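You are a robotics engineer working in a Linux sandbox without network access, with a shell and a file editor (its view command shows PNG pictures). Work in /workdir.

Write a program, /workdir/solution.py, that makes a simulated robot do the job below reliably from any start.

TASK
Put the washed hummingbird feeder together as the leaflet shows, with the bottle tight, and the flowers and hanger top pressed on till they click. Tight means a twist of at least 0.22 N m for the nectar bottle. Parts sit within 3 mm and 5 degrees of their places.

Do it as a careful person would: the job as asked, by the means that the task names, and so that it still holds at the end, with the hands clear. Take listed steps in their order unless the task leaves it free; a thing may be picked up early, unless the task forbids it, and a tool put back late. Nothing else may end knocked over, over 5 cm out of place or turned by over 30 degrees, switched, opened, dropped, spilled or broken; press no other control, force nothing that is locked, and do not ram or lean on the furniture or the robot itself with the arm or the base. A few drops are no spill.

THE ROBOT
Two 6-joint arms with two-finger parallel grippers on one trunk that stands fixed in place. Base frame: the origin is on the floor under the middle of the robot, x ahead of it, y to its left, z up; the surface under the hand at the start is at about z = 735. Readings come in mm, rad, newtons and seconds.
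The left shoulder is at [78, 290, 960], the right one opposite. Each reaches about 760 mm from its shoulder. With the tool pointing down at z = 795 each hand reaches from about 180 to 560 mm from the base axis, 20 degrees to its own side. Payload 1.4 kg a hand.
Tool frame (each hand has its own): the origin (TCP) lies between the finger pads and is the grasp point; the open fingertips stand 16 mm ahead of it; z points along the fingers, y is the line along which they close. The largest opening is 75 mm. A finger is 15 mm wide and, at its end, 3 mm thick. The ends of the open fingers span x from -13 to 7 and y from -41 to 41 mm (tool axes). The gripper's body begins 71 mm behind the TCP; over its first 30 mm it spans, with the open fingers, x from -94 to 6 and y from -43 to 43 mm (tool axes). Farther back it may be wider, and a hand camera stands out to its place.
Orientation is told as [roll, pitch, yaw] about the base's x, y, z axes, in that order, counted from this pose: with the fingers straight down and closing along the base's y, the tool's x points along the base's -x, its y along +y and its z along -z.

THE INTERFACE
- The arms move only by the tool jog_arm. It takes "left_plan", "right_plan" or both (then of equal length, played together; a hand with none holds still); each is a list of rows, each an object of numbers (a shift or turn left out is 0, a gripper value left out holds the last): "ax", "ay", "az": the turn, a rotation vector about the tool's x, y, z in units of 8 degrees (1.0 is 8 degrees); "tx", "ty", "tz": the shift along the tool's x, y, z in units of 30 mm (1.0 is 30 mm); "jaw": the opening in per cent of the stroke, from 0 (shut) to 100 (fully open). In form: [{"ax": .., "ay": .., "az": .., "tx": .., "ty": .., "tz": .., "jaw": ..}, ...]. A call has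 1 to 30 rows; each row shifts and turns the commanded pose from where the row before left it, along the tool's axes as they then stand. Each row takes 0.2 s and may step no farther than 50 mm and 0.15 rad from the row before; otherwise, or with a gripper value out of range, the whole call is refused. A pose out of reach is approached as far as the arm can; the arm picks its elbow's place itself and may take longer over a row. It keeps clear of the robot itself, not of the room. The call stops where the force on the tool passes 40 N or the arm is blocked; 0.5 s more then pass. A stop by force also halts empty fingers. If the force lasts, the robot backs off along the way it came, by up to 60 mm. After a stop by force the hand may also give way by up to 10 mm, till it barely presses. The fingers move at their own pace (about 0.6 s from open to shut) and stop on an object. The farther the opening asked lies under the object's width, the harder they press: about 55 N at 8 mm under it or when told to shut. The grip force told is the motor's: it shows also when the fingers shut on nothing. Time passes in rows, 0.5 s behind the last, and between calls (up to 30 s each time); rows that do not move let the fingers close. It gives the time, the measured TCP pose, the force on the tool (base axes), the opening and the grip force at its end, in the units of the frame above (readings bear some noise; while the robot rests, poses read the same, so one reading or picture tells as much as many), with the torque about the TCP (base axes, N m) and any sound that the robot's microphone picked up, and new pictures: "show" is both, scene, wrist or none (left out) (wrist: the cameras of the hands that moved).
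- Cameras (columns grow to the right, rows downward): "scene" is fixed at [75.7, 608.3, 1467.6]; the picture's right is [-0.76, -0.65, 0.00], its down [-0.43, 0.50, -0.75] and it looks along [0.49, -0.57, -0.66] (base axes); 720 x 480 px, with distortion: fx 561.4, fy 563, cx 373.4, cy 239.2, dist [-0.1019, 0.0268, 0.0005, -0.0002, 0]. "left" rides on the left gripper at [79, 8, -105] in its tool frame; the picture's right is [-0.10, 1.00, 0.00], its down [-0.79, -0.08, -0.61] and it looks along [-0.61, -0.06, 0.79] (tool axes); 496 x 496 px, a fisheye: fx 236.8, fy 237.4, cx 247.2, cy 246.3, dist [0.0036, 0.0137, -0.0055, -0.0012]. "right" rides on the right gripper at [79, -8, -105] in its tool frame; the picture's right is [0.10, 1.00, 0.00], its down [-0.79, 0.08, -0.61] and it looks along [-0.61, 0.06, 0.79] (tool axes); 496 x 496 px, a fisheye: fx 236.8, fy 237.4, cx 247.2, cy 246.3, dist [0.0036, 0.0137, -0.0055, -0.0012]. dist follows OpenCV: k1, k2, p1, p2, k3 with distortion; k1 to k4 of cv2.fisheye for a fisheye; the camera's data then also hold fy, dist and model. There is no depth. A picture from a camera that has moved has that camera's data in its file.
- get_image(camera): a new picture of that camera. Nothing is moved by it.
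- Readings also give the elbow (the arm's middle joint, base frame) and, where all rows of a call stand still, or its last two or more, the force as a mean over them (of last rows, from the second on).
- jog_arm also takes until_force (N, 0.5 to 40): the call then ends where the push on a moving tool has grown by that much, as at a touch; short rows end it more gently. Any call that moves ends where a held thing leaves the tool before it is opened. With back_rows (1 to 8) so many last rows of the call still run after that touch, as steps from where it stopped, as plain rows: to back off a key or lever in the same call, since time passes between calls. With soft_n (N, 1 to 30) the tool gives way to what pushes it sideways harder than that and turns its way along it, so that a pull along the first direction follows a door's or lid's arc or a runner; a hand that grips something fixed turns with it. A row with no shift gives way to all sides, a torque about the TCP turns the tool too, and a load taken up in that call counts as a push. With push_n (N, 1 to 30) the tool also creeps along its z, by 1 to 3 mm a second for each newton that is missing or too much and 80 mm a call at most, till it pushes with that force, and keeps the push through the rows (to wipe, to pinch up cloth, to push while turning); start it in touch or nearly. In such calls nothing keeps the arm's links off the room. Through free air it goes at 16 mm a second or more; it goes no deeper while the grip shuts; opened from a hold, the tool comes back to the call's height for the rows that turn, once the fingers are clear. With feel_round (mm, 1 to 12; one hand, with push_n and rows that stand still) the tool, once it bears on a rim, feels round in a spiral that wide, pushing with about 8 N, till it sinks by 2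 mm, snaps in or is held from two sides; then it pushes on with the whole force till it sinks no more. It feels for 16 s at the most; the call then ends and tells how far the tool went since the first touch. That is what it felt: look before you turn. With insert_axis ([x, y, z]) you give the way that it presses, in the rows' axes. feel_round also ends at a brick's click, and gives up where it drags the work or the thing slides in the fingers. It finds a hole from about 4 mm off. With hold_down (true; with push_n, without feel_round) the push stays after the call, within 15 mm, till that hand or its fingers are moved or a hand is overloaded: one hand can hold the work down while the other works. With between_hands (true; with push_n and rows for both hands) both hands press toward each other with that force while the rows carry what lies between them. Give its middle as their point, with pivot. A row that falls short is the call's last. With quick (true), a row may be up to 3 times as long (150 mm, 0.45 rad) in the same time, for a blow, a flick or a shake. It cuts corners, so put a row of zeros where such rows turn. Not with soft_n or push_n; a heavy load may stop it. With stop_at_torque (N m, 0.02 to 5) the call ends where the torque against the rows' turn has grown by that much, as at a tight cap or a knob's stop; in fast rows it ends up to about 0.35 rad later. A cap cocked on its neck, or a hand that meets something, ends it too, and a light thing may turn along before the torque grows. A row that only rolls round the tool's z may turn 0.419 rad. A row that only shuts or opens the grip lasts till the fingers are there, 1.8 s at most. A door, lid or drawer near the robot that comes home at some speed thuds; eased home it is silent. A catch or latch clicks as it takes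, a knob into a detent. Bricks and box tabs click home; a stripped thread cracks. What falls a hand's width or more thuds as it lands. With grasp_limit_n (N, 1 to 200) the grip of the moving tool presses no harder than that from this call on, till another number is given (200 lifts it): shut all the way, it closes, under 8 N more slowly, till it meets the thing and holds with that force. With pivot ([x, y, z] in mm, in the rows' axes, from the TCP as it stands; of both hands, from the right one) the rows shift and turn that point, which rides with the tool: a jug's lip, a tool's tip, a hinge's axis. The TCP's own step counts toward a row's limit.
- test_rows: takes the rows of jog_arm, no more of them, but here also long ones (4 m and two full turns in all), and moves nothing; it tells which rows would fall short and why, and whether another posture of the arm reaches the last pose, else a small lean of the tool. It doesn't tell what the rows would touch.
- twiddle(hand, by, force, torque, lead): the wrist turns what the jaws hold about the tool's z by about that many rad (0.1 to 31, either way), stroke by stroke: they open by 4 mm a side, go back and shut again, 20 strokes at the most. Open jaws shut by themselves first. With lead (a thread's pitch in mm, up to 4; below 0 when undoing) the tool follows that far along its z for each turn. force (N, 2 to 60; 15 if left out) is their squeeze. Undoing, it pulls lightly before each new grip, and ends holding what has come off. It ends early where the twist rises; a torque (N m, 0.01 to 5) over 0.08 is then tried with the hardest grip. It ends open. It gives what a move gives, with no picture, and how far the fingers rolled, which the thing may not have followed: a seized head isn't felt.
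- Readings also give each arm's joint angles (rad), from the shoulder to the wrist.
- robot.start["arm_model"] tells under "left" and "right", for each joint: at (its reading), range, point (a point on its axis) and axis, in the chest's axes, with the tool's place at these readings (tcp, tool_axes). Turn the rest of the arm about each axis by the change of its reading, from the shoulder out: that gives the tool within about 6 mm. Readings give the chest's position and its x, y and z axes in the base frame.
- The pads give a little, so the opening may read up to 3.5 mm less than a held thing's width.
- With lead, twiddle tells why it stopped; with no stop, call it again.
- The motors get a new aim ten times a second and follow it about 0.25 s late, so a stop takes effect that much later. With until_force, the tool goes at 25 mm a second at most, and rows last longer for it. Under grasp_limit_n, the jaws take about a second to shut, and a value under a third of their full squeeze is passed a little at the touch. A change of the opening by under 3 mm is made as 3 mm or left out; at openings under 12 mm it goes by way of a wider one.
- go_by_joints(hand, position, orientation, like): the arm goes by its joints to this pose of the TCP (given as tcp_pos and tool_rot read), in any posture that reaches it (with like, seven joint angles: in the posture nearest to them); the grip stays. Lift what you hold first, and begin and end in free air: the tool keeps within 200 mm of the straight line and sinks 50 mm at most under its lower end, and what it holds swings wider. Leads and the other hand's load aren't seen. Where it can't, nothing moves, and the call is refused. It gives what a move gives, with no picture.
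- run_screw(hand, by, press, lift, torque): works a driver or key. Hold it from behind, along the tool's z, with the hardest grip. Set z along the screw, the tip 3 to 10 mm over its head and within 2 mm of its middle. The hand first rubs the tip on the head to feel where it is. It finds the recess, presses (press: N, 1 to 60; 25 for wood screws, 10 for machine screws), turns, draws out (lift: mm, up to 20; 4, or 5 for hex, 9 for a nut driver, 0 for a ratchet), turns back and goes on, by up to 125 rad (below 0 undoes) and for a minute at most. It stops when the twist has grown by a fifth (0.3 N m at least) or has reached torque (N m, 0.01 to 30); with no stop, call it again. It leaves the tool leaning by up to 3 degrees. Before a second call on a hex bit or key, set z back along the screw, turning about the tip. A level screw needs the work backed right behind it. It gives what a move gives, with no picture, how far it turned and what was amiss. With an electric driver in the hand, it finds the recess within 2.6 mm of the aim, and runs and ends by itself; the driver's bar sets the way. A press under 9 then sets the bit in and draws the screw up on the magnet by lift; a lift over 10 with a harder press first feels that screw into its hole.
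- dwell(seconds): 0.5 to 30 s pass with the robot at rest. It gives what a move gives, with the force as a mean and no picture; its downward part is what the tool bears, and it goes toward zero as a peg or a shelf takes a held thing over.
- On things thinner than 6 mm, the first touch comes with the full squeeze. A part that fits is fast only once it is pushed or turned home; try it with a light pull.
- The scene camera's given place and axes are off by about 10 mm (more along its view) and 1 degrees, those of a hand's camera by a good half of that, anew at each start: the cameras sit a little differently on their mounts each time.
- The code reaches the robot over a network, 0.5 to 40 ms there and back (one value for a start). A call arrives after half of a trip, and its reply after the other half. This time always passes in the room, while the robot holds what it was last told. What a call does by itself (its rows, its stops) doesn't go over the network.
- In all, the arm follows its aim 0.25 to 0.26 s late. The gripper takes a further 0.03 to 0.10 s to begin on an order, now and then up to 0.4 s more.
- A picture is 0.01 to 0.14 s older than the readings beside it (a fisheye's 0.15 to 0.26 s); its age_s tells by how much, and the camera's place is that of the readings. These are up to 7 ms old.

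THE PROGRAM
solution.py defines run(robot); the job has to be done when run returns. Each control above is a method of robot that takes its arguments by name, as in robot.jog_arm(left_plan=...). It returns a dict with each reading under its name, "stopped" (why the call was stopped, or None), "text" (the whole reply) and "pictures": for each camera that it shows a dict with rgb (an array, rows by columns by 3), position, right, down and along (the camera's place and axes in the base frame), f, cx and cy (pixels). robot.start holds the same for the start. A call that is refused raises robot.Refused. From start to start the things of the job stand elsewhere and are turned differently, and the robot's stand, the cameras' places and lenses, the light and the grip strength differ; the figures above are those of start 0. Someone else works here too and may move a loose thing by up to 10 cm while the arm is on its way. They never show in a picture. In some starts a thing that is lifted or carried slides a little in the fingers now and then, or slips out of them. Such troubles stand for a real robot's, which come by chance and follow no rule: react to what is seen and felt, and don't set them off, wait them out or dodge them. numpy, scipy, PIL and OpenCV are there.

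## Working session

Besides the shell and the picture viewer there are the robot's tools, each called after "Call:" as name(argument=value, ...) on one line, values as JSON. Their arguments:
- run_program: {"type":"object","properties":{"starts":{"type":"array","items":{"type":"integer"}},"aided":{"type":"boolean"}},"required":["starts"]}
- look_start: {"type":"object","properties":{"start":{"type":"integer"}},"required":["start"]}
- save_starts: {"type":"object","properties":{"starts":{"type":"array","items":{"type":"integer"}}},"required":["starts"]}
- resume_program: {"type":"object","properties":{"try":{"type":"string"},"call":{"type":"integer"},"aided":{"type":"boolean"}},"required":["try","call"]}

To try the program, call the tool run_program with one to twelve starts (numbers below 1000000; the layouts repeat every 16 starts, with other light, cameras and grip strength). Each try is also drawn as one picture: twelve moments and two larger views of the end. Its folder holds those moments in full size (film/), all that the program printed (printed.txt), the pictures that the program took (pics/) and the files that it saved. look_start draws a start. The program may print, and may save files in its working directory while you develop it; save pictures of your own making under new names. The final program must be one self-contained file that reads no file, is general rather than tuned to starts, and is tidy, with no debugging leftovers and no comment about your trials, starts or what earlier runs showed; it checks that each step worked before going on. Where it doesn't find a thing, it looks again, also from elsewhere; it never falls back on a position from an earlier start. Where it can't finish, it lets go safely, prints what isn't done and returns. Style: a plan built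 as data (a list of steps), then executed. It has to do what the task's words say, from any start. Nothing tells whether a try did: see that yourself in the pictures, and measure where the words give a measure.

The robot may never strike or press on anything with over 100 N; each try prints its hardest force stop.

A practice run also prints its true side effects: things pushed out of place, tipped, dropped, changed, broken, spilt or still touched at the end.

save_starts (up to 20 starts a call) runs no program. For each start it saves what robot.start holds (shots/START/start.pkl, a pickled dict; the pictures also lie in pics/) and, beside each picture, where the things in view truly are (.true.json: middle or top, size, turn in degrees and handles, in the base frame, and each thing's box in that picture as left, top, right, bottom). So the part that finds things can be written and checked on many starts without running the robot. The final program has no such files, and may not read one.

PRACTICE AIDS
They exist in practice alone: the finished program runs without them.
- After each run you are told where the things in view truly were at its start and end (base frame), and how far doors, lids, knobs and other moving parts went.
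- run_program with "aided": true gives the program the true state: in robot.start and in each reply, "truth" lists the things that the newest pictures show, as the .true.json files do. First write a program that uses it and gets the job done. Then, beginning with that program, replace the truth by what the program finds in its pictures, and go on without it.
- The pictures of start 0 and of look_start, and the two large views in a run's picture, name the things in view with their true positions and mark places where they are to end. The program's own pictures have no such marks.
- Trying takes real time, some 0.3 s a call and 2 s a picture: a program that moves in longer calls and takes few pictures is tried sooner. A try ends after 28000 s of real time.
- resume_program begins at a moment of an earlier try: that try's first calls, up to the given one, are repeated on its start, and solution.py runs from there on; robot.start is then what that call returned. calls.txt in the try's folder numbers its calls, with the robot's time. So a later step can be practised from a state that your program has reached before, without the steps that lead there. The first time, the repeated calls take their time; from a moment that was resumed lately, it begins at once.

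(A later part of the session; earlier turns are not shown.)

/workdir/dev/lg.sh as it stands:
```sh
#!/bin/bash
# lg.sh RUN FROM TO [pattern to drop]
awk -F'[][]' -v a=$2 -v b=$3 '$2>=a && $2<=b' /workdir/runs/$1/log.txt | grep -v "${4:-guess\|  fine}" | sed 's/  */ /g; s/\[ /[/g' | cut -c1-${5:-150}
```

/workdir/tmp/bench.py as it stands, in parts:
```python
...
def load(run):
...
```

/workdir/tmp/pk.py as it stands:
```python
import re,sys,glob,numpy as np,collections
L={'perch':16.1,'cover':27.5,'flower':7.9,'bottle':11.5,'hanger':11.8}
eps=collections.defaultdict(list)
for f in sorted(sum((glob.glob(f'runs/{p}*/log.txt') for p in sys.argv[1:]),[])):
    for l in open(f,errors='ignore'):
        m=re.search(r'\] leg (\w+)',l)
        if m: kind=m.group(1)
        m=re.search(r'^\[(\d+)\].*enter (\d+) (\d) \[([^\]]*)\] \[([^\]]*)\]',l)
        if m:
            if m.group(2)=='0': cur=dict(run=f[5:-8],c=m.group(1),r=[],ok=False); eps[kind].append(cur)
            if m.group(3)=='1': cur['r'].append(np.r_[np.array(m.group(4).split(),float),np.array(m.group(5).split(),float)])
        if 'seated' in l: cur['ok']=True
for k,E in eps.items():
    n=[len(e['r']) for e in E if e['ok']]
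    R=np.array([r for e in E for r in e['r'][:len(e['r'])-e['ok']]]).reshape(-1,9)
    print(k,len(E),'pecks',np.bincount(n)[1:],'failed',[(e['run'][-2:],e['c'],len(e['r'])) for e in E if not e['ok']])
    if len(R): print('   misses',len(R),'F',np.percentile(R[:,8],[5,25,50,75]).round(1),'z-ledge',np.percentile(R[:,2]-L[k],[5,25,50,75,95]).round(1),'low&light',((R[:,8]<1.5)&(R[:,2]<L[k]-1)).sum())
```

Call:
run_program(starts=[96,97,98,99,100,101,102,103,104,105,106,107], aided=true)

```text
start 96: the program ran to its end; ended at 1922 s after 1142 calls; force stops 0; side effects: none; picture: runs/058_start96/film.png
truly, at the start (base frame, mm): nectar dish middle [613.0, -9.0, 773.0], turned 98.0 degrees; feeder cover middle [640.0, 235.0, 758.0], turned -90.0 degrees; perch middle [518.0, 305.0, 754.0], turned 180.0 degrees; perch middle [366.0, 256.0, 742.0], turned -111.0 degrees; perch middle [577.0, 127.0, 754.0], turned -78.0 degrees; perch middle [431.0, 265.0, 754.0], turned -18.0 degrees; perch middle [498.0, 375.0, 747.0], turned -30.0 degrees; perch middle [353.0, -66.0, 742.0], turned 100.0 degrees; feeding flower middle [515.0, -201.0, 755.0], turned -163.0 degrees; feeding flower middle [477.0, -289.0, 755.0], turned 21.0 degrees; feeding flower middle [498.0, -393.0, 743.0], turned 173.0 degrees; feeding flower middle [601.0, -395.0, 743.0], turned 34.0 degrees; feeding flower middle [391.0, -262.0, 743.0], turned -143.0 degrees; feeding flower middle [517.0, -337.0, 755.0], turned -179.0 degrees; nectar bottle middle [655.0, -200.0, 814.0], turned -90.0 degrees; hanger top middle [602.0, -273.0, 769.0], turned -9.0 degrees
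truly, at the end (base frame, mm): nectar dish middle [489.0, 5.0, 773.0], turned -163.0 degrees; feeder cover middle [489.0, 5.0, 777.0], turned -103.0 degrees; perch middle [577.0, 31.0, 758.0], turned 17.0 degrees; perch middle [510.0, 94.0, 758.0], turned 78.0 degrees; perch middle [556.0, -58.0, 758.0], turned -42.0 degrees; perch middle [422.0, 68.0, 758.0], turned 137.0 degrees; perch middle [401.0, -21.0, 758.0], turned -164.0 degrees; perch middle [468.0, -85.0, 758.0], turned -104.0 degrees; feeding flower middle [478.0, -41.0, 784.0], turned 133.0 degrees; feeding flower middle [455.0, 37.0, 784.0], turned 161.0 degrees; feeding flower middle [500.0, 51.0, 784.0], turned -72.0 degrees; feeding flower middle [534.0, 18.0, 784.0], turned 58.0 degrees; feeding flower middle [444.0, -9.0, 784.0], turned -169.0 degrees; feeding flower middle [523.0, -27.0, 784.0], turned 176.0 degrees; nectar bottle middle [489.0, 5.0, 855.0], turned -96.0 degrees; hanger top middle [489.0, 5.0, 932.0], turned 4.0 degrees
1 mishaps; []

start 97: the program ran to its end; ended at 2004 s after 1151 calls; force stops 0; side effects: none; picture: runs/058_start97/film.png
truly, at the start (base frame, mm): nectar dish middle [618.0, 23.0, 773.0], turned -177.0 degrees; feeder cover middle [648.0, 397.0, 758.0], turned -160.0 degrees; perch middle [518.0, 355.0, 754.0], turned 180.0 degrees; perch middle [353.0, 289.0, 742.0], turned 50.0 degrees; perch middle [599.0, 184.0, 754.0], turned -84.0 degrees; perch middle [445.0, 342.0, 754.0], turned 98.0 degrees; perch middle [486.0, 254.0, 754.0], turned -132.0 degrees; perch middle [373.0, 84.0, 742.0], turned -49.0 degrees; feeding flower middle [558.0, -153.0, 755.0], turned -58.0 degrees; feeding flower middle [447.0, -282.0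, 755.0], turned 13.0 degrees; feeding flower middle [576.0, -208.0, 755.0], turned 80.0 degrees; feeding flower middle [511.0, -377.0, 743.0], turned 40.0 degrees; feeding flower middle [506.0, -193.0, 755.0], turned 175.0 degrees; feeding flower middle [369.0, -189.0, 743.0], turned -149.0 degrees; nectar bottle middle [655.0, -150.0, 814.0], turned -90.0 degrees; hanger top middle [613.0, -275.0, 769.0], turned -72.0 degrees
truly, at the end (base frame, mm): nectar dish middle [496.0, -23.0, 773.0], turned 12.0 degrees; feeder cover middle [496.0, -23.0, 777.0], turned 132.0 degrees; perch middle [434.0, 45.0, 758.0], turned 133.0 degrees; perch middle [468.0, -111.0, 758.0], turned -108.0 degrees; perch middle [406.0, -43.0, 758.0], turned -168.0 degrees; perch middle [558.0, -91.0, 758.0], turned -47.0 degrees; perch middle [586.0, -3.0, 758.0], turned 12.0 degrees; perch middle [524.0, 65.0, 758.0], turned 72.0 degrees; feeding flower middle [450.0, -33.0, 784.0], turned -159.0 degrees; feeding flower middle [510.0, 21.0, 784.0], turned 54.0 degrees; feeding flower middle [527.0, -58.0, 784.0], turned 91.0 degrees; feeding flower middle [542.0, -13.0, 784.0], turned 163.0 degrees; feeding flower middle [464.0, 11.0, 784.0], turned -101.0 degrees; feeding flower middle [481.0, -68.0, 784.0], turned 124.0 degrees; nectar bottle middle [496.0, -23.0, 855.0], turned -102.0 degrees; hanger top middle [496.0, -23.0, 932.0], turned -69.0 degrees
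1 mishaps; []

start 98: the program ran to its end; ended at 2170 s after 1250 calls; force stops 0; side effects: none; picture: runs/058_start98/film.png
truly, at the start (base frame, mm): nectar dish middle [637.0, 108.0, 773.0], turned 89.0 degrees; feeder cover middle [640.0, 285.0, 758.0], turned -90.0 degrees; perch middle [509.0, 328.0, 754.0], turned 166.0 degrees; perch middle [592.0, 416.0, 747.0], turned 11.0 degrees; perch middle [481.0, 162.0, 754.0], turned 80.0 degrees; perch middle [431.0, 381.0, 754.0], turned 89.0 degrees; perch middle [389.0, 315.0, 747.0], turned -90.0 degrees; perch middle [377.0, 227.0, 742.0], turned -160.0 degrees; feeding flower middle [500.0, -82.0, 755.0], turned -121.0 degrees; feeding flower middle [394.0, -201.0, 744.0], turned -140.0 degrees; feeding flower middle [536.0, -302.0, 755.0], turned 20.0 degrees; feeding flower middle [433.0, -352.0, 743.0], turned -143.0 degrees; feeding flower middle [548.0, -221.0, 755.0], turned -18.0 degrees; feeding flower middle [418.0, -303.0, 755.0], turned -1.0 degrees; nectar bottle middle [631.0, -115.0, 774.0], turned 108.0 degrees; hanger top middle [634.0, -330.0, 766.0], turned -168.0 degrees
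truly, at the end (base frame, mm): nectar dish middle [501.0, 3.0, 773.0], turned -159.0 degrees; feeder cover middle [501.0, 3.0, 777.0], turned -159.0 degrees; perch middle [587.0, 36.0, 758.0], turned 21.0 degrees; perch middle [429.0, 61.0, 758.0], turned 141.0 degrees; perch middle [572.0, -55.0, 758.0], turned -39.0 degrees; perch middle [414.0, -30.0, 758.0], turned -159.0 degrees; perch middle [515.0, 94.0, 758.0], turned 81.0 degrees; perch middle [486.0, -88.0, 758.0], turned -100.0 degrees; feeding flower middle [545.0, 19.0, 784.0], turned -52.0 degrees; feeding flower middle [457.0, -14.0, 784.0], turned 79.0 degrees; feeding flower middle [464.0, 32.0, 784.0], turned 22.0 degrees; feeding flower middle [537.0, -27.0, 784.0], turned -136.0 degrees; feeding flower middle [493.0, -44.0, 784.0], turned 7.0 degrees; feeding flower middle [508.0, 49.0, 784.0], turned 43.0 degrees; nectar bottle middle [501.0, 3.0, 855.0], turned -152.0 degrees; hanger top middle [501.0, 3.0, 932.0], turned -79.0 degrees
4 mishaps; []

start 99: the program ran to its end; ended at 2166 s after 1222 calls; force stops 0; side effects: none; picture: runs/058_start99/film.png
truly, at the start (base frame, mm): nectar dish middle [600.0, -60.0, 773.0], turned -90.0 degrees; feeder cover middle [640.0, 185.0, 758.0], turned -90.0 degrees; perch middle [514.0, 255.0, 754.0], turned -141.0 degrees; perch middle [573.0, 328.0, 742.0], turned 71.0 degrees; perch middle [529.0, 63.0, 754.0], turned 179.0 degrees; perch middle [432.0, 242.0, 754.0], turned -107.0 degrees; perch middle [451.0, 139.0, 754.0], turned -107.0 degrees; perch middle [444.0, 69.0, 754.0], turned -120.0 degrees; feeding flower middle [505.0, -210.0, 755.0], turned -53.0 degrees; feeding flower middle [500.0, -326.0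, 755.0], turned 136.0 degrees; feeding flower middle [388.0, -330.0, 743.0], turned -174.0 degrees; feeding flower middle [551.0, -327.0, 755.0], turned -9.0 degrees; feeding flower middle [505.0, -471.0, 743.0], turned 78.0 degrees; feeding flower middle [575.0, -417.0, 755.0], turned -85.0 degrees; nectar bottle middle [585.0, -198.0, 774.0], turned -97.0 degrees; hanger top middle [672.0, -443.0, 763.0], turned 167.0 degrees
truly, at the end (base frame, mm): nectar dish middle [480.0, -10.0, 773.0], turned -170.0 degrees; feeder cover middle [480.0, -10.0, 777.0], turned -110.0 degrees; perch middle [449.0, -97.0, 758.0], turned -108.0 degrees; perch middle [539.0, -81.0, 758.0], turned -50.0 degrees; perch middle [389.0, -26.0, 758.0], turned -170.0 degrees; perch middle [511.0, 76.0, 758.0], turned 70.0 degrees; perch middle [421.0, 60.0, 758.0], turned 131.0 degrees; perch middle [571.0, 6.0, 758.0], turned 10.0 degrees; feeding flower middle [434.0, -18.0, 784.0], turned -52.0 degrees; feeding flower middle [464.0, -54.0, 784.0], turned 68.0 degrees; feeding flower middle [496.0, 34.0, 784.0], turned -124.0 degrees; feeding flower middle [450.0, 26.0, 784.0], turned 166.0 degrees; feeding flower middle [526.0, -2.0, 784.0], turned -79.0 degrees; feeding flower middle [510.0, -46.0, 784.0], turned -82.0 degrees; nectar bottle middle [480.0, -10.0, 855.0], turned 175.0 degrees; hanger top middle [480.0, -10.0, 932.0], turned -101.0 degrees
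2 mishaps; []

start 100: the program ran to its end; ended at 2192 s after 1280 calls; force stops 0; side effects: none; picture: runs/058_start100/film.png
truly, at the start (base frame, mm): nectar dish middle [634.0, 47.0, 773.0], turned 4.0 degrees; feeder cover middle [640.0, 413.0, 758.0], turned -167.0 degrees; perch middle [519.0, 411.0, 754.0], turned 76.0 degrees; perch middle [452.0, 331.0, 754.0], turned 80.0 degrees; perch middle [546.0, 219.0, 754.0], turned 157.0 degrees; perch middle [459.0, 420.0, 754.0], turned 162.0 degrees; perch middle [386.0, 327.0, 742.0], turned 118.0 degrees; perch middle [397.0, -34.0, 749.0], turned 87.0 degrees; feeding flower middle [481.0, -33.0, 755.0], turned 2.0 degrees; feeding flower middle [365.0, -245.0, 743.0], turned -152.0 degrees; feeding flower middle [573.0, -298.0, 743.0], turned -95.0 degrees; feeding flower middle [752.0, -182.0, 743.0], turned 145.0 degrees; feeding flower middle [423.0, -295.0, 743.0], turned 68.0 degrees; feeding flower middle [520.0, -291.0, 743.0], turned 153.0 degrees; nectar bottle middle [700.0, -109.0, 774.0], turned -83.0 degrees; hanger top middle [606.0, -127.0, 769.0], turned -35.0 degrees
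truly, at the end (base frame, mm): nectar dish middle [475.0, -18.0, 773.0], turned -117.0 degrees; feeder cover middle [475.0, -18.0, 777.0], turned 122.0 degrees; perch middle [567.0, -14.0, 758.0], turned 3.0 degrees; perch middle [525.0, -96.0, 758.0], turned -57.0 degrees; perch middle [425.0, 59.0, 758.0], turned 123.0 degrees; perch middle [383.0, -22.0, 758.0], turned -179.0 degrees; perch middle [433.0, -100.0, 758.0], turned -117.0 degrees; perch middle [518.0, 64.0, 758.0], turned 62.0 degrees; feeding flower middle [428.0, -20.0, 784.0], turned 13.0 degrees; feeding flower middle [450.0, 21.0, 784.0], turned -73.0 degrees; feeding flower middle [497.0, 23.0, 784.0], turned -86.0 degrees; feeding flower middle [522.0, -16.0, 784.0], turned 118.0 degrees; feeding flower middle [500.0, -58.0, 784.0], turned -20.0 degrees; feeding flower middle [453.0, -60.0, 784.0], turned 157.0 degrees; nectar bottle middle [475.0, -18.0, 855.0], turned 149.0 degrees; hanger top middle [475.0, -18.0, 932.0], turned 5.0 degrees
2 mishaps; []

start 101: the program ran to its end; ended at 2124 s after 1201 calls; force stops 0; side effects: none; picture: runs/058_start101/film.png
truly, at the start (base frame, mm): nectar dish middle [600.0, 40.0, 773.0], turned -90.0 degrees; feeder cover middle [640.0, 285.0, 758.0], turned -90.0 degrees; perch middle [518.0, 355.0, 754.0], turned 180.0 degrees; perch middle [368.0, 299.0, 742.0], turned 10.0 degrees; perch middle [518.0, 205.0, 754.0], turned -180.0 degrees; perch middle [454.0, 379.0, 754.0], turned -59.0 degrees; perch middle [433.0, 259.0, 754.0], turned -174.0 degrees; perch middle [374.0, 3.0, 742.0], turned 46.0 degrees; feeding flower middle [538.0, -100.0, 755.0], turned -100.0 degrees; feeding flower middle [484.0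, -209.0, 755.0], turned -56.0 degrees; feeding flower middle [548.0, -254.0, 755.0], turned 139.0 degrees; feeding flower middle [409.0, -170.0, 755.0], turned -56.0 degrees; feeding flower middle [373.0, -239.0, 743.0], turned -148.0 degrees; feeding flower middle [612.0, -348.0, 743.0], turned -150.0 degrees; nectar bottle middle [701.0, -148.0, 774.0], turned -139.0 degrees; hanger top middle [678.0, -337.0, 764.0], turned -65.0 degrees
truly, at the end (base frame, mm): nectar dish middle [500.0, -17.0, 773.0], turned 128.0 degrees; feeder cover middle [500.0, -17.0, 777.0], turned -172.0 degrees; perch middle [443.0, 55.0, 758.0], turned 128.0 degrees; perch middle [558.0, -89.0, 758.0], turned -52.0 degrees; perch middle [592.0, -3.0, 758.0], turned 8.0 degrees; perch middle [409.0, -31.0, 758.0], turned -170.0 degrees; perch middle [534.0, 68.0, 758.0], turned 69.0 degrees; perch middle [466.0, -102.0, 758.0], turned -113.0 degrees; feeding flower middle [529.0, -54.0, 784.0], turned -157.0 degrees; feeding flower middle [483.0, -60.0, 784.0], turned -167.0 degrees; feeding flower middle [518.0, 27.0, 784.0], turned 170.0 degrees; feeding flower middle [454.0, -23.0, 784.0], turned -149.0 degrees; feeding flower middle [471.0, 20.0, 784.0], turned 179.0 degrees; feeding flower middle [547.0, -10.0, 784.0], turned -131.0 degrees; nectar bottle middle [500.0, -17.0, 855.0], turned 119.0 degrees; hanger top middle [500.0, -17.0, 932.0], turned -11.0 degrees
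3 mishaps; []

start 102: the program ran to its end; ended at 2062 s after 1190 calls; force stops 0; side effects: none; picture: runs/058_start102/film.png
truly, at the start (base frame, mm): nectar dish middle [608.0, 10.0, 773.0], turned 3.0 degrees; feeder cover middle [640.0, 285.0, 758.0], turned -90.0 degrees; perch middle [514.0, 350.0, 754.0], turned -99.0 degrees; perch middle [649.0, 395.0, 754.0], turned 113.0 degrees; perch middle [512.0, 206.0, 754.0], turned -7.0 degrees; perch middle [446.0, 355.0, 754.0], turned -180.0 degrees; perch middle [375.0, 318.0, 742.0], turned 61.0 degrees; perch middle [362.0, 37.0, 742.0], turned 151.0 degrees; feeding flower middle [538.0, -130.0, 755.0], turned -99.0 degrees; feeding flower middle [373.0, -187.0, 743.0], turned -49.0 degrees; feeding flower middle [502.0, -290.0, 755.0], turned -91.0 degrees; feeding flower middle [479.0, -194.0, 755.0], turned -154.0 degrees; feeding flower middle [349.0, -261.0, 743.0], turned -69.0 degrees; feeding flower middle [416.0, -353.0, 743.0], turned 93.0 degrees; nectar bottle middle [680.0, -142.0, 774.0], turned 144.0 degrees; hanger top middle [687.0, -265.0, 769.0], turned 26.0 degrees
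truly, at the end (base frame, mm): nectar dish middle [473.0, -10.0, 773.0], turned -160.0 degrees; feeder cover middle [473.0, -10.0, 777.0], turned -160.0 degrees; perch middle [458.0, -101.0, 758.0], turned -100.0 degrees; perch middle [386.0, -43.0, 758.0], turned -159.0 degrees; perch middle [402.0, 48.0, 758.0], turned 141.0 degrees; perch middle [544.0, -69.0, 758.0], turned -40.0 degrees; perch middle [559.0, 22.0, 758.0], turned 20.0 degrees; feeding flower middle [465.0, -57.0, 784.0], turned 59.0 degrees; feeding flower middle [517.0, 6.0, 784.0], turned -11.0 degrees; feeding flower middle [429.0, -26.0, 784.0], turned -97.0 degrees; feeding flower middle [437.0, 20.0, 784.0], turned -37.0 degrees; feeding flower middle [481.0, 36.0, 784.0], turned -17.0 degrees; feeding flower middle [509.0, -40.0, 784.0], turned 108.0 degrees; nectar bottle middle [473.0, -10.0, 855.0], turned 92.0 degrees; hanger top middle [473.0, -10.0, 932.0], turned 82.0 degrees
0 mishaps; []

start 103: the program ran to its end; ended at 2156 s after 1280 calls; force stops 0; side effects: none; picture: runs/058_start103/film.png
truly, at the start (base frame, mm): nectar dish middle [600.0, -10.0, 773.0], turned -90.0 degrees; feeder cover middle [681.0, 318.0, 757.0], turned 12.0 degrees; perch middle [448.0, 255.0, 754.0], turned 88.0 degrees; perch middle [357.0, 326.0, 742.0], turned 165.0 degrees; perch middle [518.0, 155.0, 754.0], turned 180.0 degrees; perch middle [449.0, 315.0, 754.0], turned -93.0 degrees; perch middle [547.0, 368.0, 749.0], turned 135.0 degrees; perch middle [388.0, 130.0, 749.0], turned -178.0 degrees; feeding flower middle [461.0, -107.0, 755.0], turned 5.0 degrees; feeding flower middle [388.0, -349.0, 743.0], turned -102.0 degrees; feeding flower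 middle [350.0, -264.0, 743.0], turned -101.0 degrees; feeding flower middle [779.0, -284.0, 743.0], turned -138.0 degrees; feeding flower middle [544.0, -380.0, 746.0], turned 94.0 degrees; feeding flower middle [696.0, -396.0, 743.0], turned 127.0 degrees; nectar bottle middle [596.0, -190.0, 774.0], turned 90.0 degrees; hanger top middle [612.0, -308.0, 769.0], turned -162.0 degrees
truly, at the end (base frame, mm): nectar dish middle [485.0, -9.0, 773.0], turned -66.0 degrees; feeder cover middle [485.0, -8.0, 777.0], turned -6.0 degrees; perch middle [539.0, 66.0, 758.0], turned 53.0 degrees; perch middle [523.0, -93.0, 758.0], turned -65.0 degrees; perch middle [431.0, -84.0, 758.0], turned -125.0 degrees; perch middle [577.0, -18.0, 758.0], turned -6.0 degrees; perch middle [446.0, 75.0, 758.0], turned 116.0 degrees; perch middle [393.0, 0.0, 758.0], turned 174.0 degrees; feeding flower middle [438.0, -4.0, 784.0], turned -37.0 degrees; feeding flower middle [465.0, 34.0, 784.0], turned -13.0 degrees; feeding flower middle [457.0, -47.0, 784.0], turned 174.0 degrees; feeding flower middle [532.0, -13.0, 784.0], turned 0.0 degrees; feeding flower middle [512.0, 30.0, 784.0], turned -85.0 degrees; feeding flower middle [504.0, -51.0, 784.0], turned 73.0 degrees; nectar bottle middle [485.0, -9.0, 855.0], turned 162.0 degrees; hanger top middle [485.0, -9.0, 932.0], turned -132.0 degrees
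0 mishaps; []

start 104: the program ran to its end; ended at 2108 s after 1204 calls; force stops 0; side effects: none; picture: runs/058_start104/film.png
truly, at the start (base frame, mm): nectar dish middle [600.0, 40.0, 773.0], turned -90.0 degrees; feeder cover middle [640.0, 285.0, 758.0], turned -90.0 degrees; perch middle [518.0, 355.0, 754.0], turned 180.0 degrees; perch middle [387.0, 274.0, 749.0], turned -86.0 degrees; perch middle [508.0, 175.0, 754.0], turned -150.0 degrees; perch middle [444.0, 357.0, 754.0], turned -120.0 degrees; perch middle [429.0, 428.0, 742.0], turned -44.0 degrees; perch middle [393.0, 80.0, 751.0], turned 131.0 degrees; feeding flower middle [501.0, -116.0, 755.0], turned -172.0 degrees; feeding flower middle [448.0, -209.0, 755.0], turned -83.0 degrees; feeding flower middle [580.0, -192.0, 755.0], turned -96.0 degrees; feeding flower middle [721.0, -229.0, 755.0], turned -84.0 degrees; feeding flower middle [489.0, -349.0, 743.0], turned 173.0 degrees; feeding flower middle [406.0, -313.0, 755.0], turned 143.0 degrees; nectar bottle middle [658.0, -95.0, 774.0], turned -64.0 degrees; hanger top middle [596.0, -329.0, 767.0], turned -146.0 degrees
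truly, at the end (base frame, mm): nectar dish middle [483.0, 7.0, 773.0], turned 130.0 degrees; feeder cover middle [483.0, 7.0, 777.0], turned -170.0 degrees; perch middle [453.0, -80.0, 758.0], turned -107.0 degrees; perch middle [543.0, -63.0, 758.0], turned -49.0 degrees; perch middle [574.0, 24.0, 758.0], turned 10.0 degrees; perch middle [423.0, 77.0, 758.0], turned 130.0 degrees; perch middle [392.0, -10.0, 758.0], turned -170.0 degrees; perch middle [514.0, 94.0, 758.0], turned 71.0 degrees; feeding flower middle [499.0, 51.0, 784.0], turned -67.0 degrees; feeding flower middle [467.0, -37.0, 784.0], turned 179.0 degrees; feeding flower middle [437.0, -1.0, 784.0], turned -116.0 degrees; feeding flower middle [529.0, 16.0, 784.0], turned -14.0 degrees; feeding flower middle [514.0, -29.0, 784.0], turned -175.0 degrees; feeding flower middle [453.0, 43.0, 784.0], turned 83.0 degrees; nectar bottle middle [483.0, 7.0, 855.0], turned -168.0 degrees; hanger top middle [483.0, 7.0, 932.0], turned -45.0 degrees
2 mishaps; []

start 105: the program ran to its end; ended at 2157 s after 1242 calls; force stops 0; side effects: none; picture: runs/058_start105/film.png
truly, at the start (base frame, mm): nectar dish middle [600.0, -10.0, 773.0], turned -90.0 degrees; feeder cover middle [640.0, 235.0, 758.0], turned -90.0 degrees; perch middle [518.0, 305.0, 754.0], turned 180.0 degrees; perch middle [349.0, 221.0, 742.0], turned -91.0 degrees; perch middle [491.0, 176.0, 754.0], turned 83.0 degrees; perch middle [446.0, 305.0, 754.0], turned 180.0 degrees; perch middle [537.0, 396.0, 742.0], turned 52.0 degrees; perch middle [387.0, -127.0, 747.0], turned 90.0 degrees; feeding flower middle [522.0, -137.0, 755.0], turned 24.0 degrees; feeding flower middle [578.0, -415.0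, 743.0], turned -112.0 degrees; feeding flower middle [419.0, -405.0, 743.0], turned 132.0 degrees; feeding flower middle [489.0, -413.0, 743.0], turned -126.0 degrees; feeding flower middle [407.0, -294.0, 755.0], turned 70.0 degrees; feeding flower middle [713.0, -233.0, 755.0], turned 162.0 degrees; nectar bottle middle [619.0, -212.0, 774.0], turned -46.0 degrees; hanger top middle [697.0, -334.0, 769.0], turned 112.0 degrees
truly, at the end (base frame, mm): nectar dish middle [470.0, 5.0, 773.0], turned -50.0 degrees; feeder cover middle [470.0, 6.0, 777.0], turned -110.0 degrees; perch middle [530.0, -64.0, 758.0], turned -49.0 degrees; perch middle [501.0, 92.0, 758.0], turned 70.0 degrees; perch middle [439.0, -82.0, 758.0], turned -109.0 degrees; perch middle [561.0, 22.0, 758.0], turned 10.0 degrees; perch middle [410.0, 75.0, 758.0], turned 130.0 degrees; perch middle [379.0, -12.0, 758.0], turned -170.0 degrees; feeding flower middle [454.0, -39.0, 784.0], turned 8.0 degrees; feeding flower middle [486.0, 50.0, 784.0], turned -24.0 degrees; feeding flower middle [424.0, -3.0, 784.0], turned -131.0 degrees; feeding flower middle [501.0, -30.0, 784.0], turned -127.0 degrees; feeding flower middle [439.0, 41.0, 784.0], turned 2.0 degrees; feeding flower middle [516.0, 14.0, 784.0], turned -80.0 degrees; nectar bottle middle [470.0, 5.0, 855.0], turned -103.0 degrees; hanger top middle [470.0, 5.0, 932.0], turned 160.0 degrees
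3 mishaps; []

start 106: the program ran to its end; ended at 2074 s after 1215 calls; force stops 0; side effects: none; picture: runs/058_start106/film.png
truly, at the start (base frame, mm): nectar dish middle [600.0, 140.0, 773.0], turned -90.0 degrees; feeder cover middle [655.0, 474.0, 758.0], turned 111.0 degrees; perch middle [518.0, 455.0, 754.0], turned 180.0 degrees; perch middle [357.0, 488.0, 742.0], turned -20.0 degrees; perch middle [487.0, 265.0, 754.0], turned -166.0 degrees; perch middle [446.0, 455.0, 754.0], turned 180.0 degrees; perch middle [378.0, 375.0, 747.0], turned -51.0 degrees; perch middle [388.0, 303.0, 749.0], turned 160.0 degrees; feeding flower middle [462.0, 2.0, 755.0], turned -98.0 degrees; feeding flower middle [368.0, -74.0, 743.0], turned 45.0 degrees; feeding flower middle [519.0, -89.0, 755.0], turned -174.0 degrees; feeding flower middle [505.0, -257.0, 743.0], turned -162.0 degrees; feeding flower middle [389.0, -269.0, 743.0], turned 65.0 degrees; feeding flower middle [369.0, -143.0, 743.0], turned 109.0 degrees; nectar bottle middle [592.0, -11.0, 774.0], turned -23.0 degrees; hanger top middle [686.0, -212.0, 769.0], turned 172.0 degrees
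truly, at the end (base frame, mm): nectar dish middle [488.0, 27.0, 773.0], turned 121.0 degrees; feeder cover middle [487.0, 27.0, 777.0], turned -59.0 degrees; perch middle [395.0, 26.0, 758.0], turned -178.0 degrees; perch middle [440.0, 106.0, 758.0], turned 121.0 degrees; perch middle [580.0, 28.0, 758.0], turned -1.0 degrees; perch middle [535.0, -52.0, 758.0], turned -60.0 degrees; perch middle [442.0, -53.0, 758.0], turned -119.0 degrees; perch middle [533.0, 107.0, 758.0], turned 60.0 degrees; feeding flower middle [534.0, 27.0, 784.0], turned -114.0 degrees; feeding flower middle [464.0, 67.0, 784.0], turned -14.0 degrees; feeding flower middle [440.0, 26.0, 784.0], turned 129.0 degrees; feeding flower middle [511.0, -14.0, 784.0], turned -172.0 degrees; feeding flower middle [511.0, 68.0, 784.0], turned 105.0 degrees; feeding flower middle [464.0, -14.0, 784.0], turned 14.0 degrees; nectar bottle middle [488.0, 27.0, 855.0], turned -178.0 degrees; hanger top middle [488.0, 27.0, 932.0], turned -163.0 degrees
4 mishaps; []

start 107: the program ran to its end; ended at 2092 s after 1198 calls; force stops 0; side effects: none; picture: runs/058_start107/film.png
truly, at the start (base frame, mm): nectar dish middle [624.0, -41.0, 773.0], turned -173.0 degrees; feeder cover middle [640.0, 235.0, 758.0], turned -90.0 degrees; perch middle [518.0, 305.0, 754.0], turned 180.0 degrees; perch middle [564.0, 368.0, 748.0], turned -141.0 degrees; perch middle [590.0, 124.0, 754.0], turned -96.0 degrees; perch middle [446.0, 305.0, 754.0], turned 180.0 degrees; perch middle [383.0, 303.0, 748.0], turned -26.0 degrees; perch middle [401.0, -139.0, 754.0], turned 29.0 degrees; feeding flower middle [569.0, -169.0, 755.0], turned -88.0 degrees; feeding flower middle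 [546.0, -418.0, 743.0], turned -151.0 degrees; feeding flower middle [389.0, -238.0, 743.0], turned 123.0 degrees; feeding flower middle [451.0, 99.0, 755.0], turned -5.0 degrees; feeding flower middle [517.0, -226.0, 755.0], turned -143.0 degrees; feeding flower middle [358.0, -305.0, 743.0], turned -78.0 degrees; nectar bottle middle [587.0, -316.0, 774.0], turned 166.0 degrees; hanger top middle [684.0, -295.0, 769.0], turned -139.0 degrees
truly, at the end (base frame, mm): nectar dish middle [476.0, -20.0, 773.0], turned 127.0 degrees; feeder cover middle [477.0, -20.0, 777.0], turned -173.0 degrees; perch middle [533.0, -93.0, 758.0], turned -51.0 degrees; perch middle [385.0, -32.0, 758.0], turned -173.0 degrees; perch middle [420.0, 53.0, 758.0], turned 128.0 degrees; perch middle [441.0, -105.0, 758.0], turned -114.0 degrees; perch middle [568.0, -8.0, 758.0], turned 7.0 degrees; perch middle [512.0, 65.0, 758.0], turned 67.0 degrees; feeding flower middle [430.0, -26.0, 784.0], turned -19.0 degrees; feeding flower middle [523.0, -14.0, 784.0], turned -140.0 degrees; feeding flower middle [458.0, -63.0, 784.0], turned 44.0 degrees; feeding flower middle [495.0, 24.0, 784.0], turned 53.0 degrees; feeding flower middle [448.0, 18.0, 784.0], turned -43.0 degrees; feeding flower middle [505.0, -57.0, 784.0], turned -86.0 degrees; nectar bottle middle [476.0, -20.0, 855.0], turned 115.0 degrees; hanger top middle [476.0, -20.0, 932.0], turned -117.0 degrees
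3 mishaps; []
```

```bash
cd /workdir; grep -a "MISHAP\|swung" runs/058*/log.txt | sed 's/runs.058_start//; s/.log.txt//' | cut -c1-150; python3 tmp/pk.py 058; grep -a "seated.*perch" runs/058_start102/log.txt; ls runs/058_start102/film | tail -4; grep -a "stroked True" runs/058*/log.txt | cut -c1-120
```

```text
100:[332] MISHAP the perch lies otherwise than it seemed to
100:[818] MISHAP the flower lies otherwise than it seemed to
101:[96] MISHAP the dish lies otherwise than it seemed to
101:[651] MISHAP the bottle is gone from its place
101:[714] MISHAP the bottle pushes the feeder along
104:[359] MISHAP the left arm stopped (stopped in row 9 (left hand): the held thing left the tool; the commanded pose is now the measured one)
104:[640] MISHAP the flower lies otherwise than it seemed to
105:[552] MISHAP the flower lies otherwise than it seemed to
105:[555] MISHAP the flower is hidden
105:[560] MISHAP the flower is hidden
106:[119] MISHAP the dish lies otherwise than it seemed to
106:[419] MISHAP the left arm stopped (stopped in row 3 (left hand): the held thing left the tool; the commanded pose is now the measured one)
106:[672] MISHAP the flower lies otherwise than it seemed to
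106:[700] MISHAP the flower does not click
107:[418] MISHAP the perch does not sit right
107:[721] MISHAP the bottle lies otherwise than it seemed to
107:[754] MISHAP the bottle pushes the feeder along
96:[271] MISHAP the perch is gone from its place
97:[680] MISHAP the flower does not click
98:[444] MISHAP the left arm stopped (stopped in row 5 (left hand): the held thing left the tool; the commanded pose is now the measured one)
98:[484] MISHAP the flower is gone from its place
98:[739] MISHAP the bottle pushes the feeder along
98:[1200] MISHAP the hanger pushes the feeder along
99:[644] MISHAP the flower pushes the feeder along
99:[775] MISHAP the flower lies otherwise than it seemed to
perch 73 pecks [62  8  2  1] failed []
   misses 15 F [1.2 3.8 5.5 5.9] z-ledge [-14.5   0.5   1.2   1.7   2.6] low&light 1
cover 12 pecks [12] failed []
flower 75 pecks [31 29  7  0  1  2  2] failed [('06', '687', 1), ('97', '665', 1), ('99', '610', 13)]
   misses 84 F [2.5 3.4 4.1 4.8] z-ledge [-1.5 -0.3  0.1  0.7  1.3] low&light 2
bottle 15 pecks [11  0  0  0  0  0  0  0  0  0  0  0  0  1] failed [('01', '672', 6), ('07', '735', 2), ('98', '708', 4)]
   misses 25 F [1.5 2.1 2.6 3.1] z-ledge [-0.9  0.   0.2  0.3  1.4] low&light 0
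hanger 13 pecks [10  1  1] failed [('98', '1174', 8)]
   misses 11 F [1.6 2.2 2.5 3. ] z-ledge [-2.4 -1.3 -1.2 -1.  -0.3] low&light 0
[180]   seated ('perch', 4) [ 0.  -0.2  0.1  0.3 -0.6 -1.2]
[206]   seated ('perch', 3) [ 0.3 -0.2  0.3 -2.  -1.4  0.3]
[256]   seated ('perch', 2) [-0.4 -0.2  0.3  2.1 -1.6 -0.6]
[288]   seated ('perch', 1) [ 0.1 -0.3  0.2  0.1  0.  -1.3]
[341]   seated ('perch', 5) [-0.2 -0.9  0.3 -1.2  0.3 -0.7]
[391]   seated ('perch', 0) [-0.5 -0.1  0.4  1.  -1.4 -0.6]
08_1131s.png
09_1397s.png
10_1722s.png
11_2062s.png
runs/058_start100/log.txt:[1236]   stroked True -0.27 0.48 [  4.9  -2.9  -0.1   0.1  -0.  -10. ]
runs/058_start101/log.txt:[1114]   stroked True -0.32 0.43 [  6.9  -8.1  -0.3  -0.1   0.2 -10.7]
runs/058_start102/log.txt:[1124]   stroked True -0.07 0.49 [ 1.4  0.6 -0.1 -0.2  0.  -0.8]
runs/058_start103/log.txt:[1235]   stroked True -0.47 0.46 [  8.4   0.7   0.2  -0.2   0.1 -22.9]
runs/058_start104/log.txt:[1153]   stroked True -0.16 0.46 [  4.3  -6.8  -0.4   0.    0.1 -10.1]
runs/058_start105/log.txt:[1180]   stroked True -0.45 0.38 [  4.2  -4.6   0.4  -0.    0.  -10.9]
runs/058_start106/log.txt:[1167]   stroked True -0.59 0.39 [  5.7  -6.   -0.1  -0.1  -0.  -10.9]
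runs/058_start107/log.txt:[1149]   stroked True -0.05 0.50 [ 2.3  0.1 -0.3  0.1  0.2 -6. ]
runs/058_start96/log.txt:[1101]   stroked True -0.03 0.43 [ 5.   2.9  0.2  0.  -0.1 -4.8]
runs/058_start97/log.txt:[1102]   stroked True -0.27 0.47 [ 6.1  1.3  0.6  0.  -0.  -7.4]
runs/058_start98/log.txt:[1148]   stroked True -0.19 0.46 [ 5.6 -5.1 -0.1 -0.1 -0.1 -8.2]
runs/058_start99/log.txt:[1157]   stroked True -0.10 0.61 [  5.6   1.4  -0.3   0.2   0.3 -10.2]
```

View /workdir/runs/058_start102/film.png

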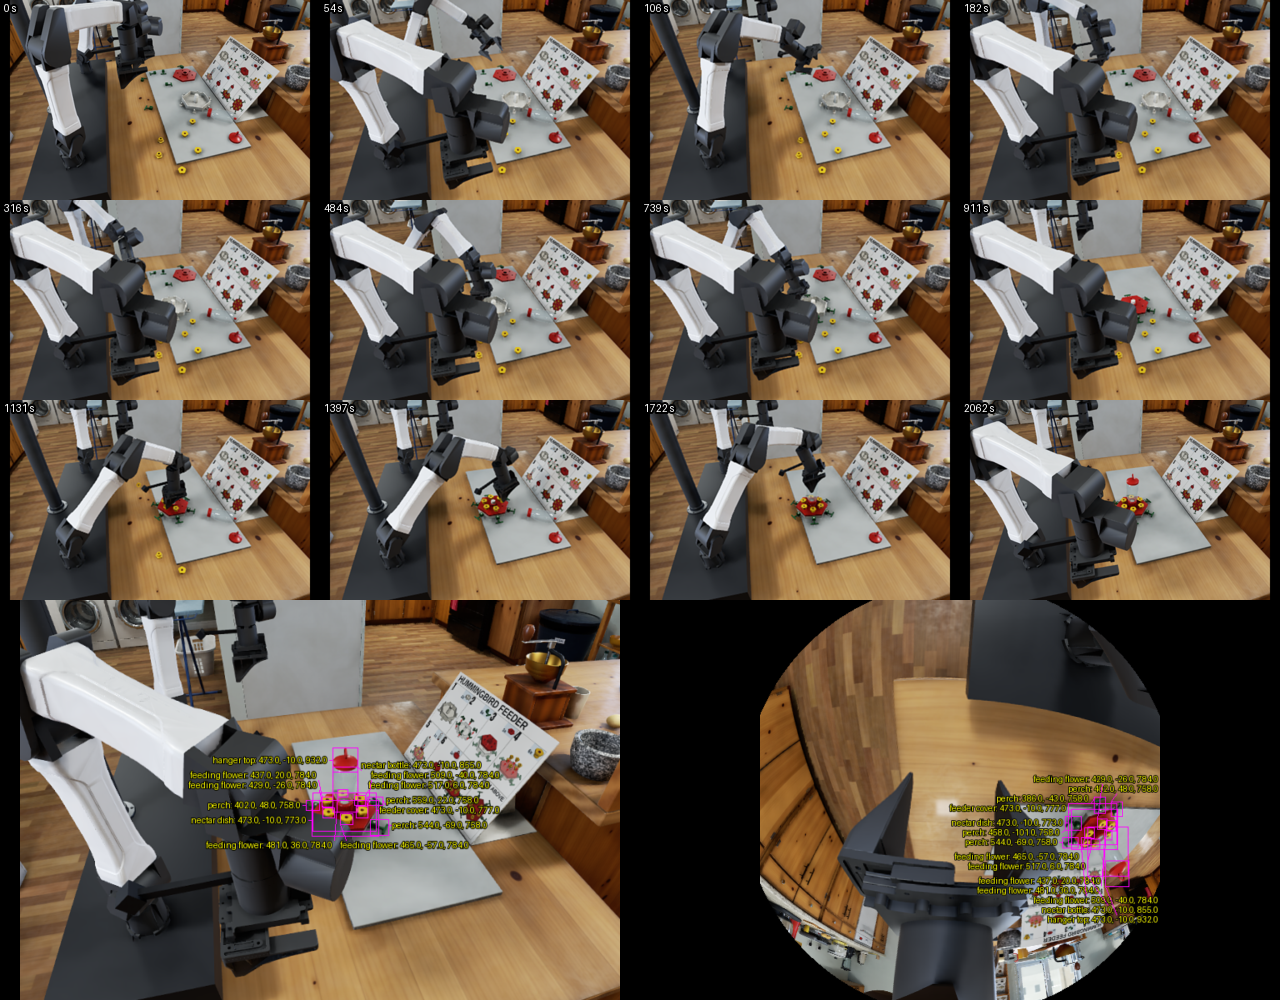

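```bash
cd /workdir; python3 - <<'E'
import pickle,glob
for f in sorted(glob.glob('runs/058_start102/p*.pkl'))[-2:]:
    d=pickle.load(open(f,'rb')); print(f,[(t['centre'],t['yaw']) for t in d['truth'] if t['name']=='perch'])
E
dev/lg.sh 058_start101 651 760 "guess\|follow\|  fine\|twist\|  feeder" | head -70; dev/lg.sh 058_start107 721 800 "guess\|follow\|  fine\|twist\|  feeder" | head -50
```

```text
runs/058_start102/p1176.pkl [([458.0, -101.0, 758.0], -100.0), ([387.0, -43.0, 758.0], -159.0), ([488.0, 81.0, 758.0], 80.0), ([402.0, 49.0, 758.0], 141.0), ([544.0, -69.0, 758.0], -40.0), ([559.0, 22.0, 758.0], 20.0)]
runs/058_start102/p1188.pkl [([458.0, -101.0, 758.0], -100.0), ([386.0, -43.0, 758.0], -159.0), ([488.0, 81.0, 758.0], 80.0), ([402.0, 48.0, 758.0], 141.0), ([544.0, -69.0, 758.0], -40.0), ([559.0, 22.0, 758.0], 20.0)]
[651] seen hanger [304.6 229.2 753.6] 94.73 0.51 was 0.20
[651] by edges bottle 0.42 241 [-0.1 5.5 3.2 -4.4 -15.7 -1.2] -inf
[651] MISHAP the bottle is gone from its place
[651] ==== STEP set the bottle on the post t 1326.80 cpu 262 wall 1677
[656] gone hanger [305.6 233.8 751.9]
[656] seen bottle [311.6 243. 764.4] 91.29 0.16 was -inf
[656] leg bottle [311.7 243.1 763.9] 91.29 left 1.97 0 [490.7 16.7 888. ] 41.29 49.71
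[659] seen bottle [308.9 243.6 764.9] 89.31 0.34 was -inf
[659] found [-3.2 -0.1 0.6 1.9 -0.5 0.4]
[659] raw [0.1 0.4 1.4]
[666] at [0.3 -0.3 1.4 0.2 -0.2 0. ]
[667] width 54.60 55
[668] width 53.90 55
[672] enter 0 0 [-1.4 1.1 29. 1. 0.7 -0. ] [-0.7 0.1 -0.3]
[674] enter 1 0 [0.7 -0.4 16.3 -0.3 -0.7 0. ] [0.2 0.2 0.2]
[676] enter 10 1 [9.5 -4.5 12.7 -0.3 -2. 0. ] [-0.1 0.3 1.7]
[678] pulled [-0.2 1.1 18.3 1.2 0.3 -0. ] [-0.6 0. -1.3]
[682] enter 11 1 [-0.5 0.7 10.3 -0.8 -2.6 0. ] [0.9 -0.2 1.7]
[684] pulled [-9.4 5.8 19.9 0.3 -0.8 0. ] [-0.2 -0.1 -1.2]
[688] enter 12 1 [-1.3 1.1 10.7 0.4 0.2 -0. ] [-1.2 1.3 1.5]
[690] pulled [-5.1 3.8 21.2 0.9 1.4 -0. ] [-0.3 0. -1. ]
[694] enter 13 1 [-2.1 1.5 11.4 0.1 -0.6 0. ] [-0.7 0.3 2.1]
[696] pulled [-7.6 5.4 22.1 1.2 1.4 -0. ] [-0.1 1.1 -0.7]
[700] enter 14 1 [-2.3 1.7 11.6 0.3 0. -0. ] [-0.7 -0.2 2.2]
[702] pulled [-6. 5.2 22.3 1.2 1.7 -0. ] [0.3 0.2 -0.7]
[707] enter 15 1 [-2.9 1.8 12.1 0.3 -0.2 -0. ] [0.4 -0.8 0.9]
[709] pulled [-7.1 4.3 21. 1.4 1.8 -0. ] [-0.8 0.9 -1.2]
[713] pulled [-5.7 3.2 19.1 -2.2 -1.9 0. ] [0.1 0. -0.2]
[714] MISHAP the bottle pushes the feeder along
[714] ==== STEP set the bottle on the post t 1470.60 cpu 286 wall 1853
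[723] seen bottle [524.4 268.7 813.2] 0.49 0.42 was -inf
[723] leg bottle [522.6 268.9 814.1] 0.49 left 0.99 0 [499.9 6.5 885. ] 24.58 25.03
[726] seen bottle [524.6 268.2 812.7] 0.64 0.41 was -inf
[726] found [0.7 -0.4 0.1 -0.1 0.2 0. ]
[726] raw [1.4 -0.2 -1.4]
[735] at [0.1 -0.1 0.5 0. -0.2 -0.2]
[736] width 54.70 55
[737] width 54.10 55
[741] enter 0 0 [-0.9 -0.9 30.4 0.3 0.1 -0. ] [1. -0.9 -0.8]
[743] enter 1 0 [1.4 0.9 18.5 0.1 -0.1 -0. ] [0.2 0. 0.5]
[745] enter 2 0 [0.3 -0.2 17. 0.1 -0.1 0. ] [0.7 0.4 -0.1]
[747] enter 10 1 [0.7 -0.1 8.8 -0. 0.1 -0. ] [0.3 -0.9 2.7]
[749] pulled [1. -0.3 8.9 -0.2 0. 0. ] [-0.1 1. -2.2]
[754] seated ('bottle', 0) [0.7 0.1 9.5 -0.5 -0.7 0. ]
[754] ==== STEP screw the bottle tight t 1545.10 cpu 302 wall 1951
[754] stroke left 1.27 [-5.9 -1.6 94.5] 30.00
[721] seen bottle [299. 238.4 763.7] 90.06 0.25 was -inf
[721] found [-9. -13.9 -0.2 -0.2 0.1 0.1]
[721] MISHAP the bottle lies otherwise than it seemed to
[721] ==== STEP set the bottle on the post t 1467.00 cpu 264 wall 1812
[721] leg bottle [298.9 238.2 763.2] 90.06 left 2.24 0 [460. 1.8 887.4] 30.06 59.58
[724] seen bottle [299.2 239. 762.8] 91.76 0.32 was -inf
[724] found [0.5 1.3 0.2 -1.5 0.8 -0.2]
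[724] raw [-0. -0.3 -1.5]
[729] at [-0.1 -0.3 -0.4 -0.3 0.2 -0.1]
[730] width 54.10 55
[731] width 53.50 55
[735] enter 0 0 [-2.6 7.5 29.3 0.6 0.9 -0. ] [0.3 -0.4 -0.6]
[737] enter 1 0 [2.4 -0.3 14.1 0.3 -0.6 0. ] [-0.2 -0.5 -0.1]
[739] enter 2 0 [0.2 1.1 16.1 0.5 -0.7 0. ] [0.2 0.4 -0.4]
[741] enter 10 1 [-0.9 1.2 11.5 -0.6 -2.2 0. ] [-0.1 1.1 3.3]
[743] pulled [-4.6 4.1 18. 0.8 -0.1 0. ] [-0.4 -0.2 -1.3]
[747] enter 11 1 [-0.9 1.3 11.7 -1.1 -2.1 0. ] [-0.7 -0.5 2.2]
[749] pulled [-2.7 1.6 16.2 -1.8 -2.1 0. ] [-1.2 0.3 -0.6]
[753] pulled [-8.7 5.6 16.1 -1.8 -2.1 0. ] [0.4 0.1 -0.6]
[754] MISHAP the bottle pushes the feeder along
[754] ==== STEP set the bottle on the post t 1537.60 cpu 276 wall 1898
[764] seen bottle [502.1 241.1 812.6] 0.69 0.42 was -inf
[764] leg bottle [498.5 242. 814.2] 0.69 left 0.99 0 [468.1 -8.5 884.2] 24.33 25.39
[767] seen bottle [501.7 240.3 812.6] 0.51 0.27 was -inf
[767] found [1.8 -1.1 -0.2 -0.2 -0.1 0. ]
[767] raw [1.4 -0.4 -1.4]
[775] at [-0.5 -0.9 0.3 0. -0.3 0. ]
[776] width 54.00 55
[777] width 53.40 55
[781] enter 0 0 [-5.5 6.5 23.3 0. 0.2 -0. ] [0.2 -0.9 -1.4]
[783] enter 1 0 [2.4 2.2 18.2 -0. -0. 0. ] [1.2 0.1 -0.7]
[785] enter 2 0 [0.5 0.9 14.9 -0.1 -0.1 0. ] [-0.1 -0.4 -0.7]
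[787] enter 10 1 [1.1 -0.5 8.8 -0.3 -0.2 0. ] [1.3 -0.1 2.7]
[789] pulled [1.4 -0.5 8.7 -0.1 -0.1 0. ] [-0.9 0.9 -1.2]
[793] seated ('bottle', 0) [0.8 0.1 9.6 -0. -0.3 0. ]
[793] ==== STEP screw the bottle tight t 1607.90 cpu 288 wall 1984
[795] stroke right 0.91 [0. -6.6 95.6] 20.00
```

```bash
cd /workdir; for d in runs/05[568]_*; do echo -n "${d#runs/}: "; grep -a "leg bottle\|MISHAP.*bottle\|seated ('bottle\|pulled" $d/log.txt | sed 's/  */ /g; s/\[ /[/g; s/ \]/]/g' | awk '/leg bottle/{printf "L(t%d %s %d) ",$7,$10,$NF} /MISHAP/{printf "M:%s_%s ",$5,$6} /pulled/{printf "p"} /seated/{printf " OK"}'; echo; done
```

```text
055_start67: L(t88 None 0) L(t91 None 5) L(t90 None 5) L(t91 None 5) L(t91 None 5) L(t91 None 5) L(t91 None 5) L(t92 None 5) L(t92 None 5) L(t91 None 5) L(t91 None 5) L(t91 None 5) L(t92 None 5) L(t91 None 5) L(t91 None 5) L(t91 None 5) L(t92 None 5) L(t91 None 5) 
055_start68: L(t90 None 10) M:do_not L(t90 0 40) p OK
055_start69: L(t90 None 50) L(t90 0 49) pp OK
055_start73: L(t90 None 30) L(t90 0 34) p OK
055_start78: L(t90 None 20) L(t89 0 34) p OK
055_start80: L(t1 0 35) pp OK
055_start81: L(t0 0 34) p OK
055_start82: L(t90 None 25) L(t89 None 15) L(t89 0 49) p OK
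056_start83: L(t89 None 0) L(t91 0 69) M:lies_otherwise L(t90 0 74) M:pushes_the M:is_out M:is_out M:is_out M:is_out 
056_start84: L(t91 None 10) L(t90 0 39) p OK
056_start85: L(t90 None 50) L(t84 0 39) M:is_gone L(t90 0 49) p OK
056_start86: L(t90 None 50) L(t90 0 54) M:lies_otherwise L(t89 0 49) p OK
056_start87: L(t89 0 54) p OK
056_start88: L(t90 0 39) p OK
056_start89: L(t89 None 30) L(t89 0 34) p OK
056_start90: L(t90 None 30) L(t90 None 15) L(t89 0 84) p OK
056_start91: L(t90 None 45) L(t89 0 49) M:lies_otherwise L(t90 0 59) M:is_not L(t93 0 65) ppp OK
056_start92: L(t89 0 39) p OK
056_start93: L(t90 None 40) L(t90 None 15) L(t90 0 49) ppM:pushes_the L(t0 0 15) p OK
056_start95: L(t89 0 49) p OK
058_start100: L(t90 None 10) L(t90 0 69) p OK
058_start101: L(t90 None 50) M:is_gone L(t91 0 49) pppppppM:pushes_the L(t0 0 25) p OK
058_start102: L(t90 None 50) L(t89 0 54) p OK
058_start103: L(t89 0 54) p OK
058_start104: L(t91 0 39) pppppppppppppp OK
058_start105: L(t90 None 30) L(t89 0 35) p OK
058_start106: L(t90 None 30) L(t89 0 40) p OK
058_start107: L(t90 None 40) L(t89 0 54) M:lies_otherwise L(t90 0 59) pppM:pushes_the L(t0 0 25) p OK
058_start96: L(t0 0 35) p OK
058_start97: L(t0 0 34) p OK
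058_start98: L(t90 None 25) L(t89 0 54) pppppM:pushes_the L(t0 0 14) p OK
058_start99: L(t88 None 0) L(t90 0 59) p OK
```

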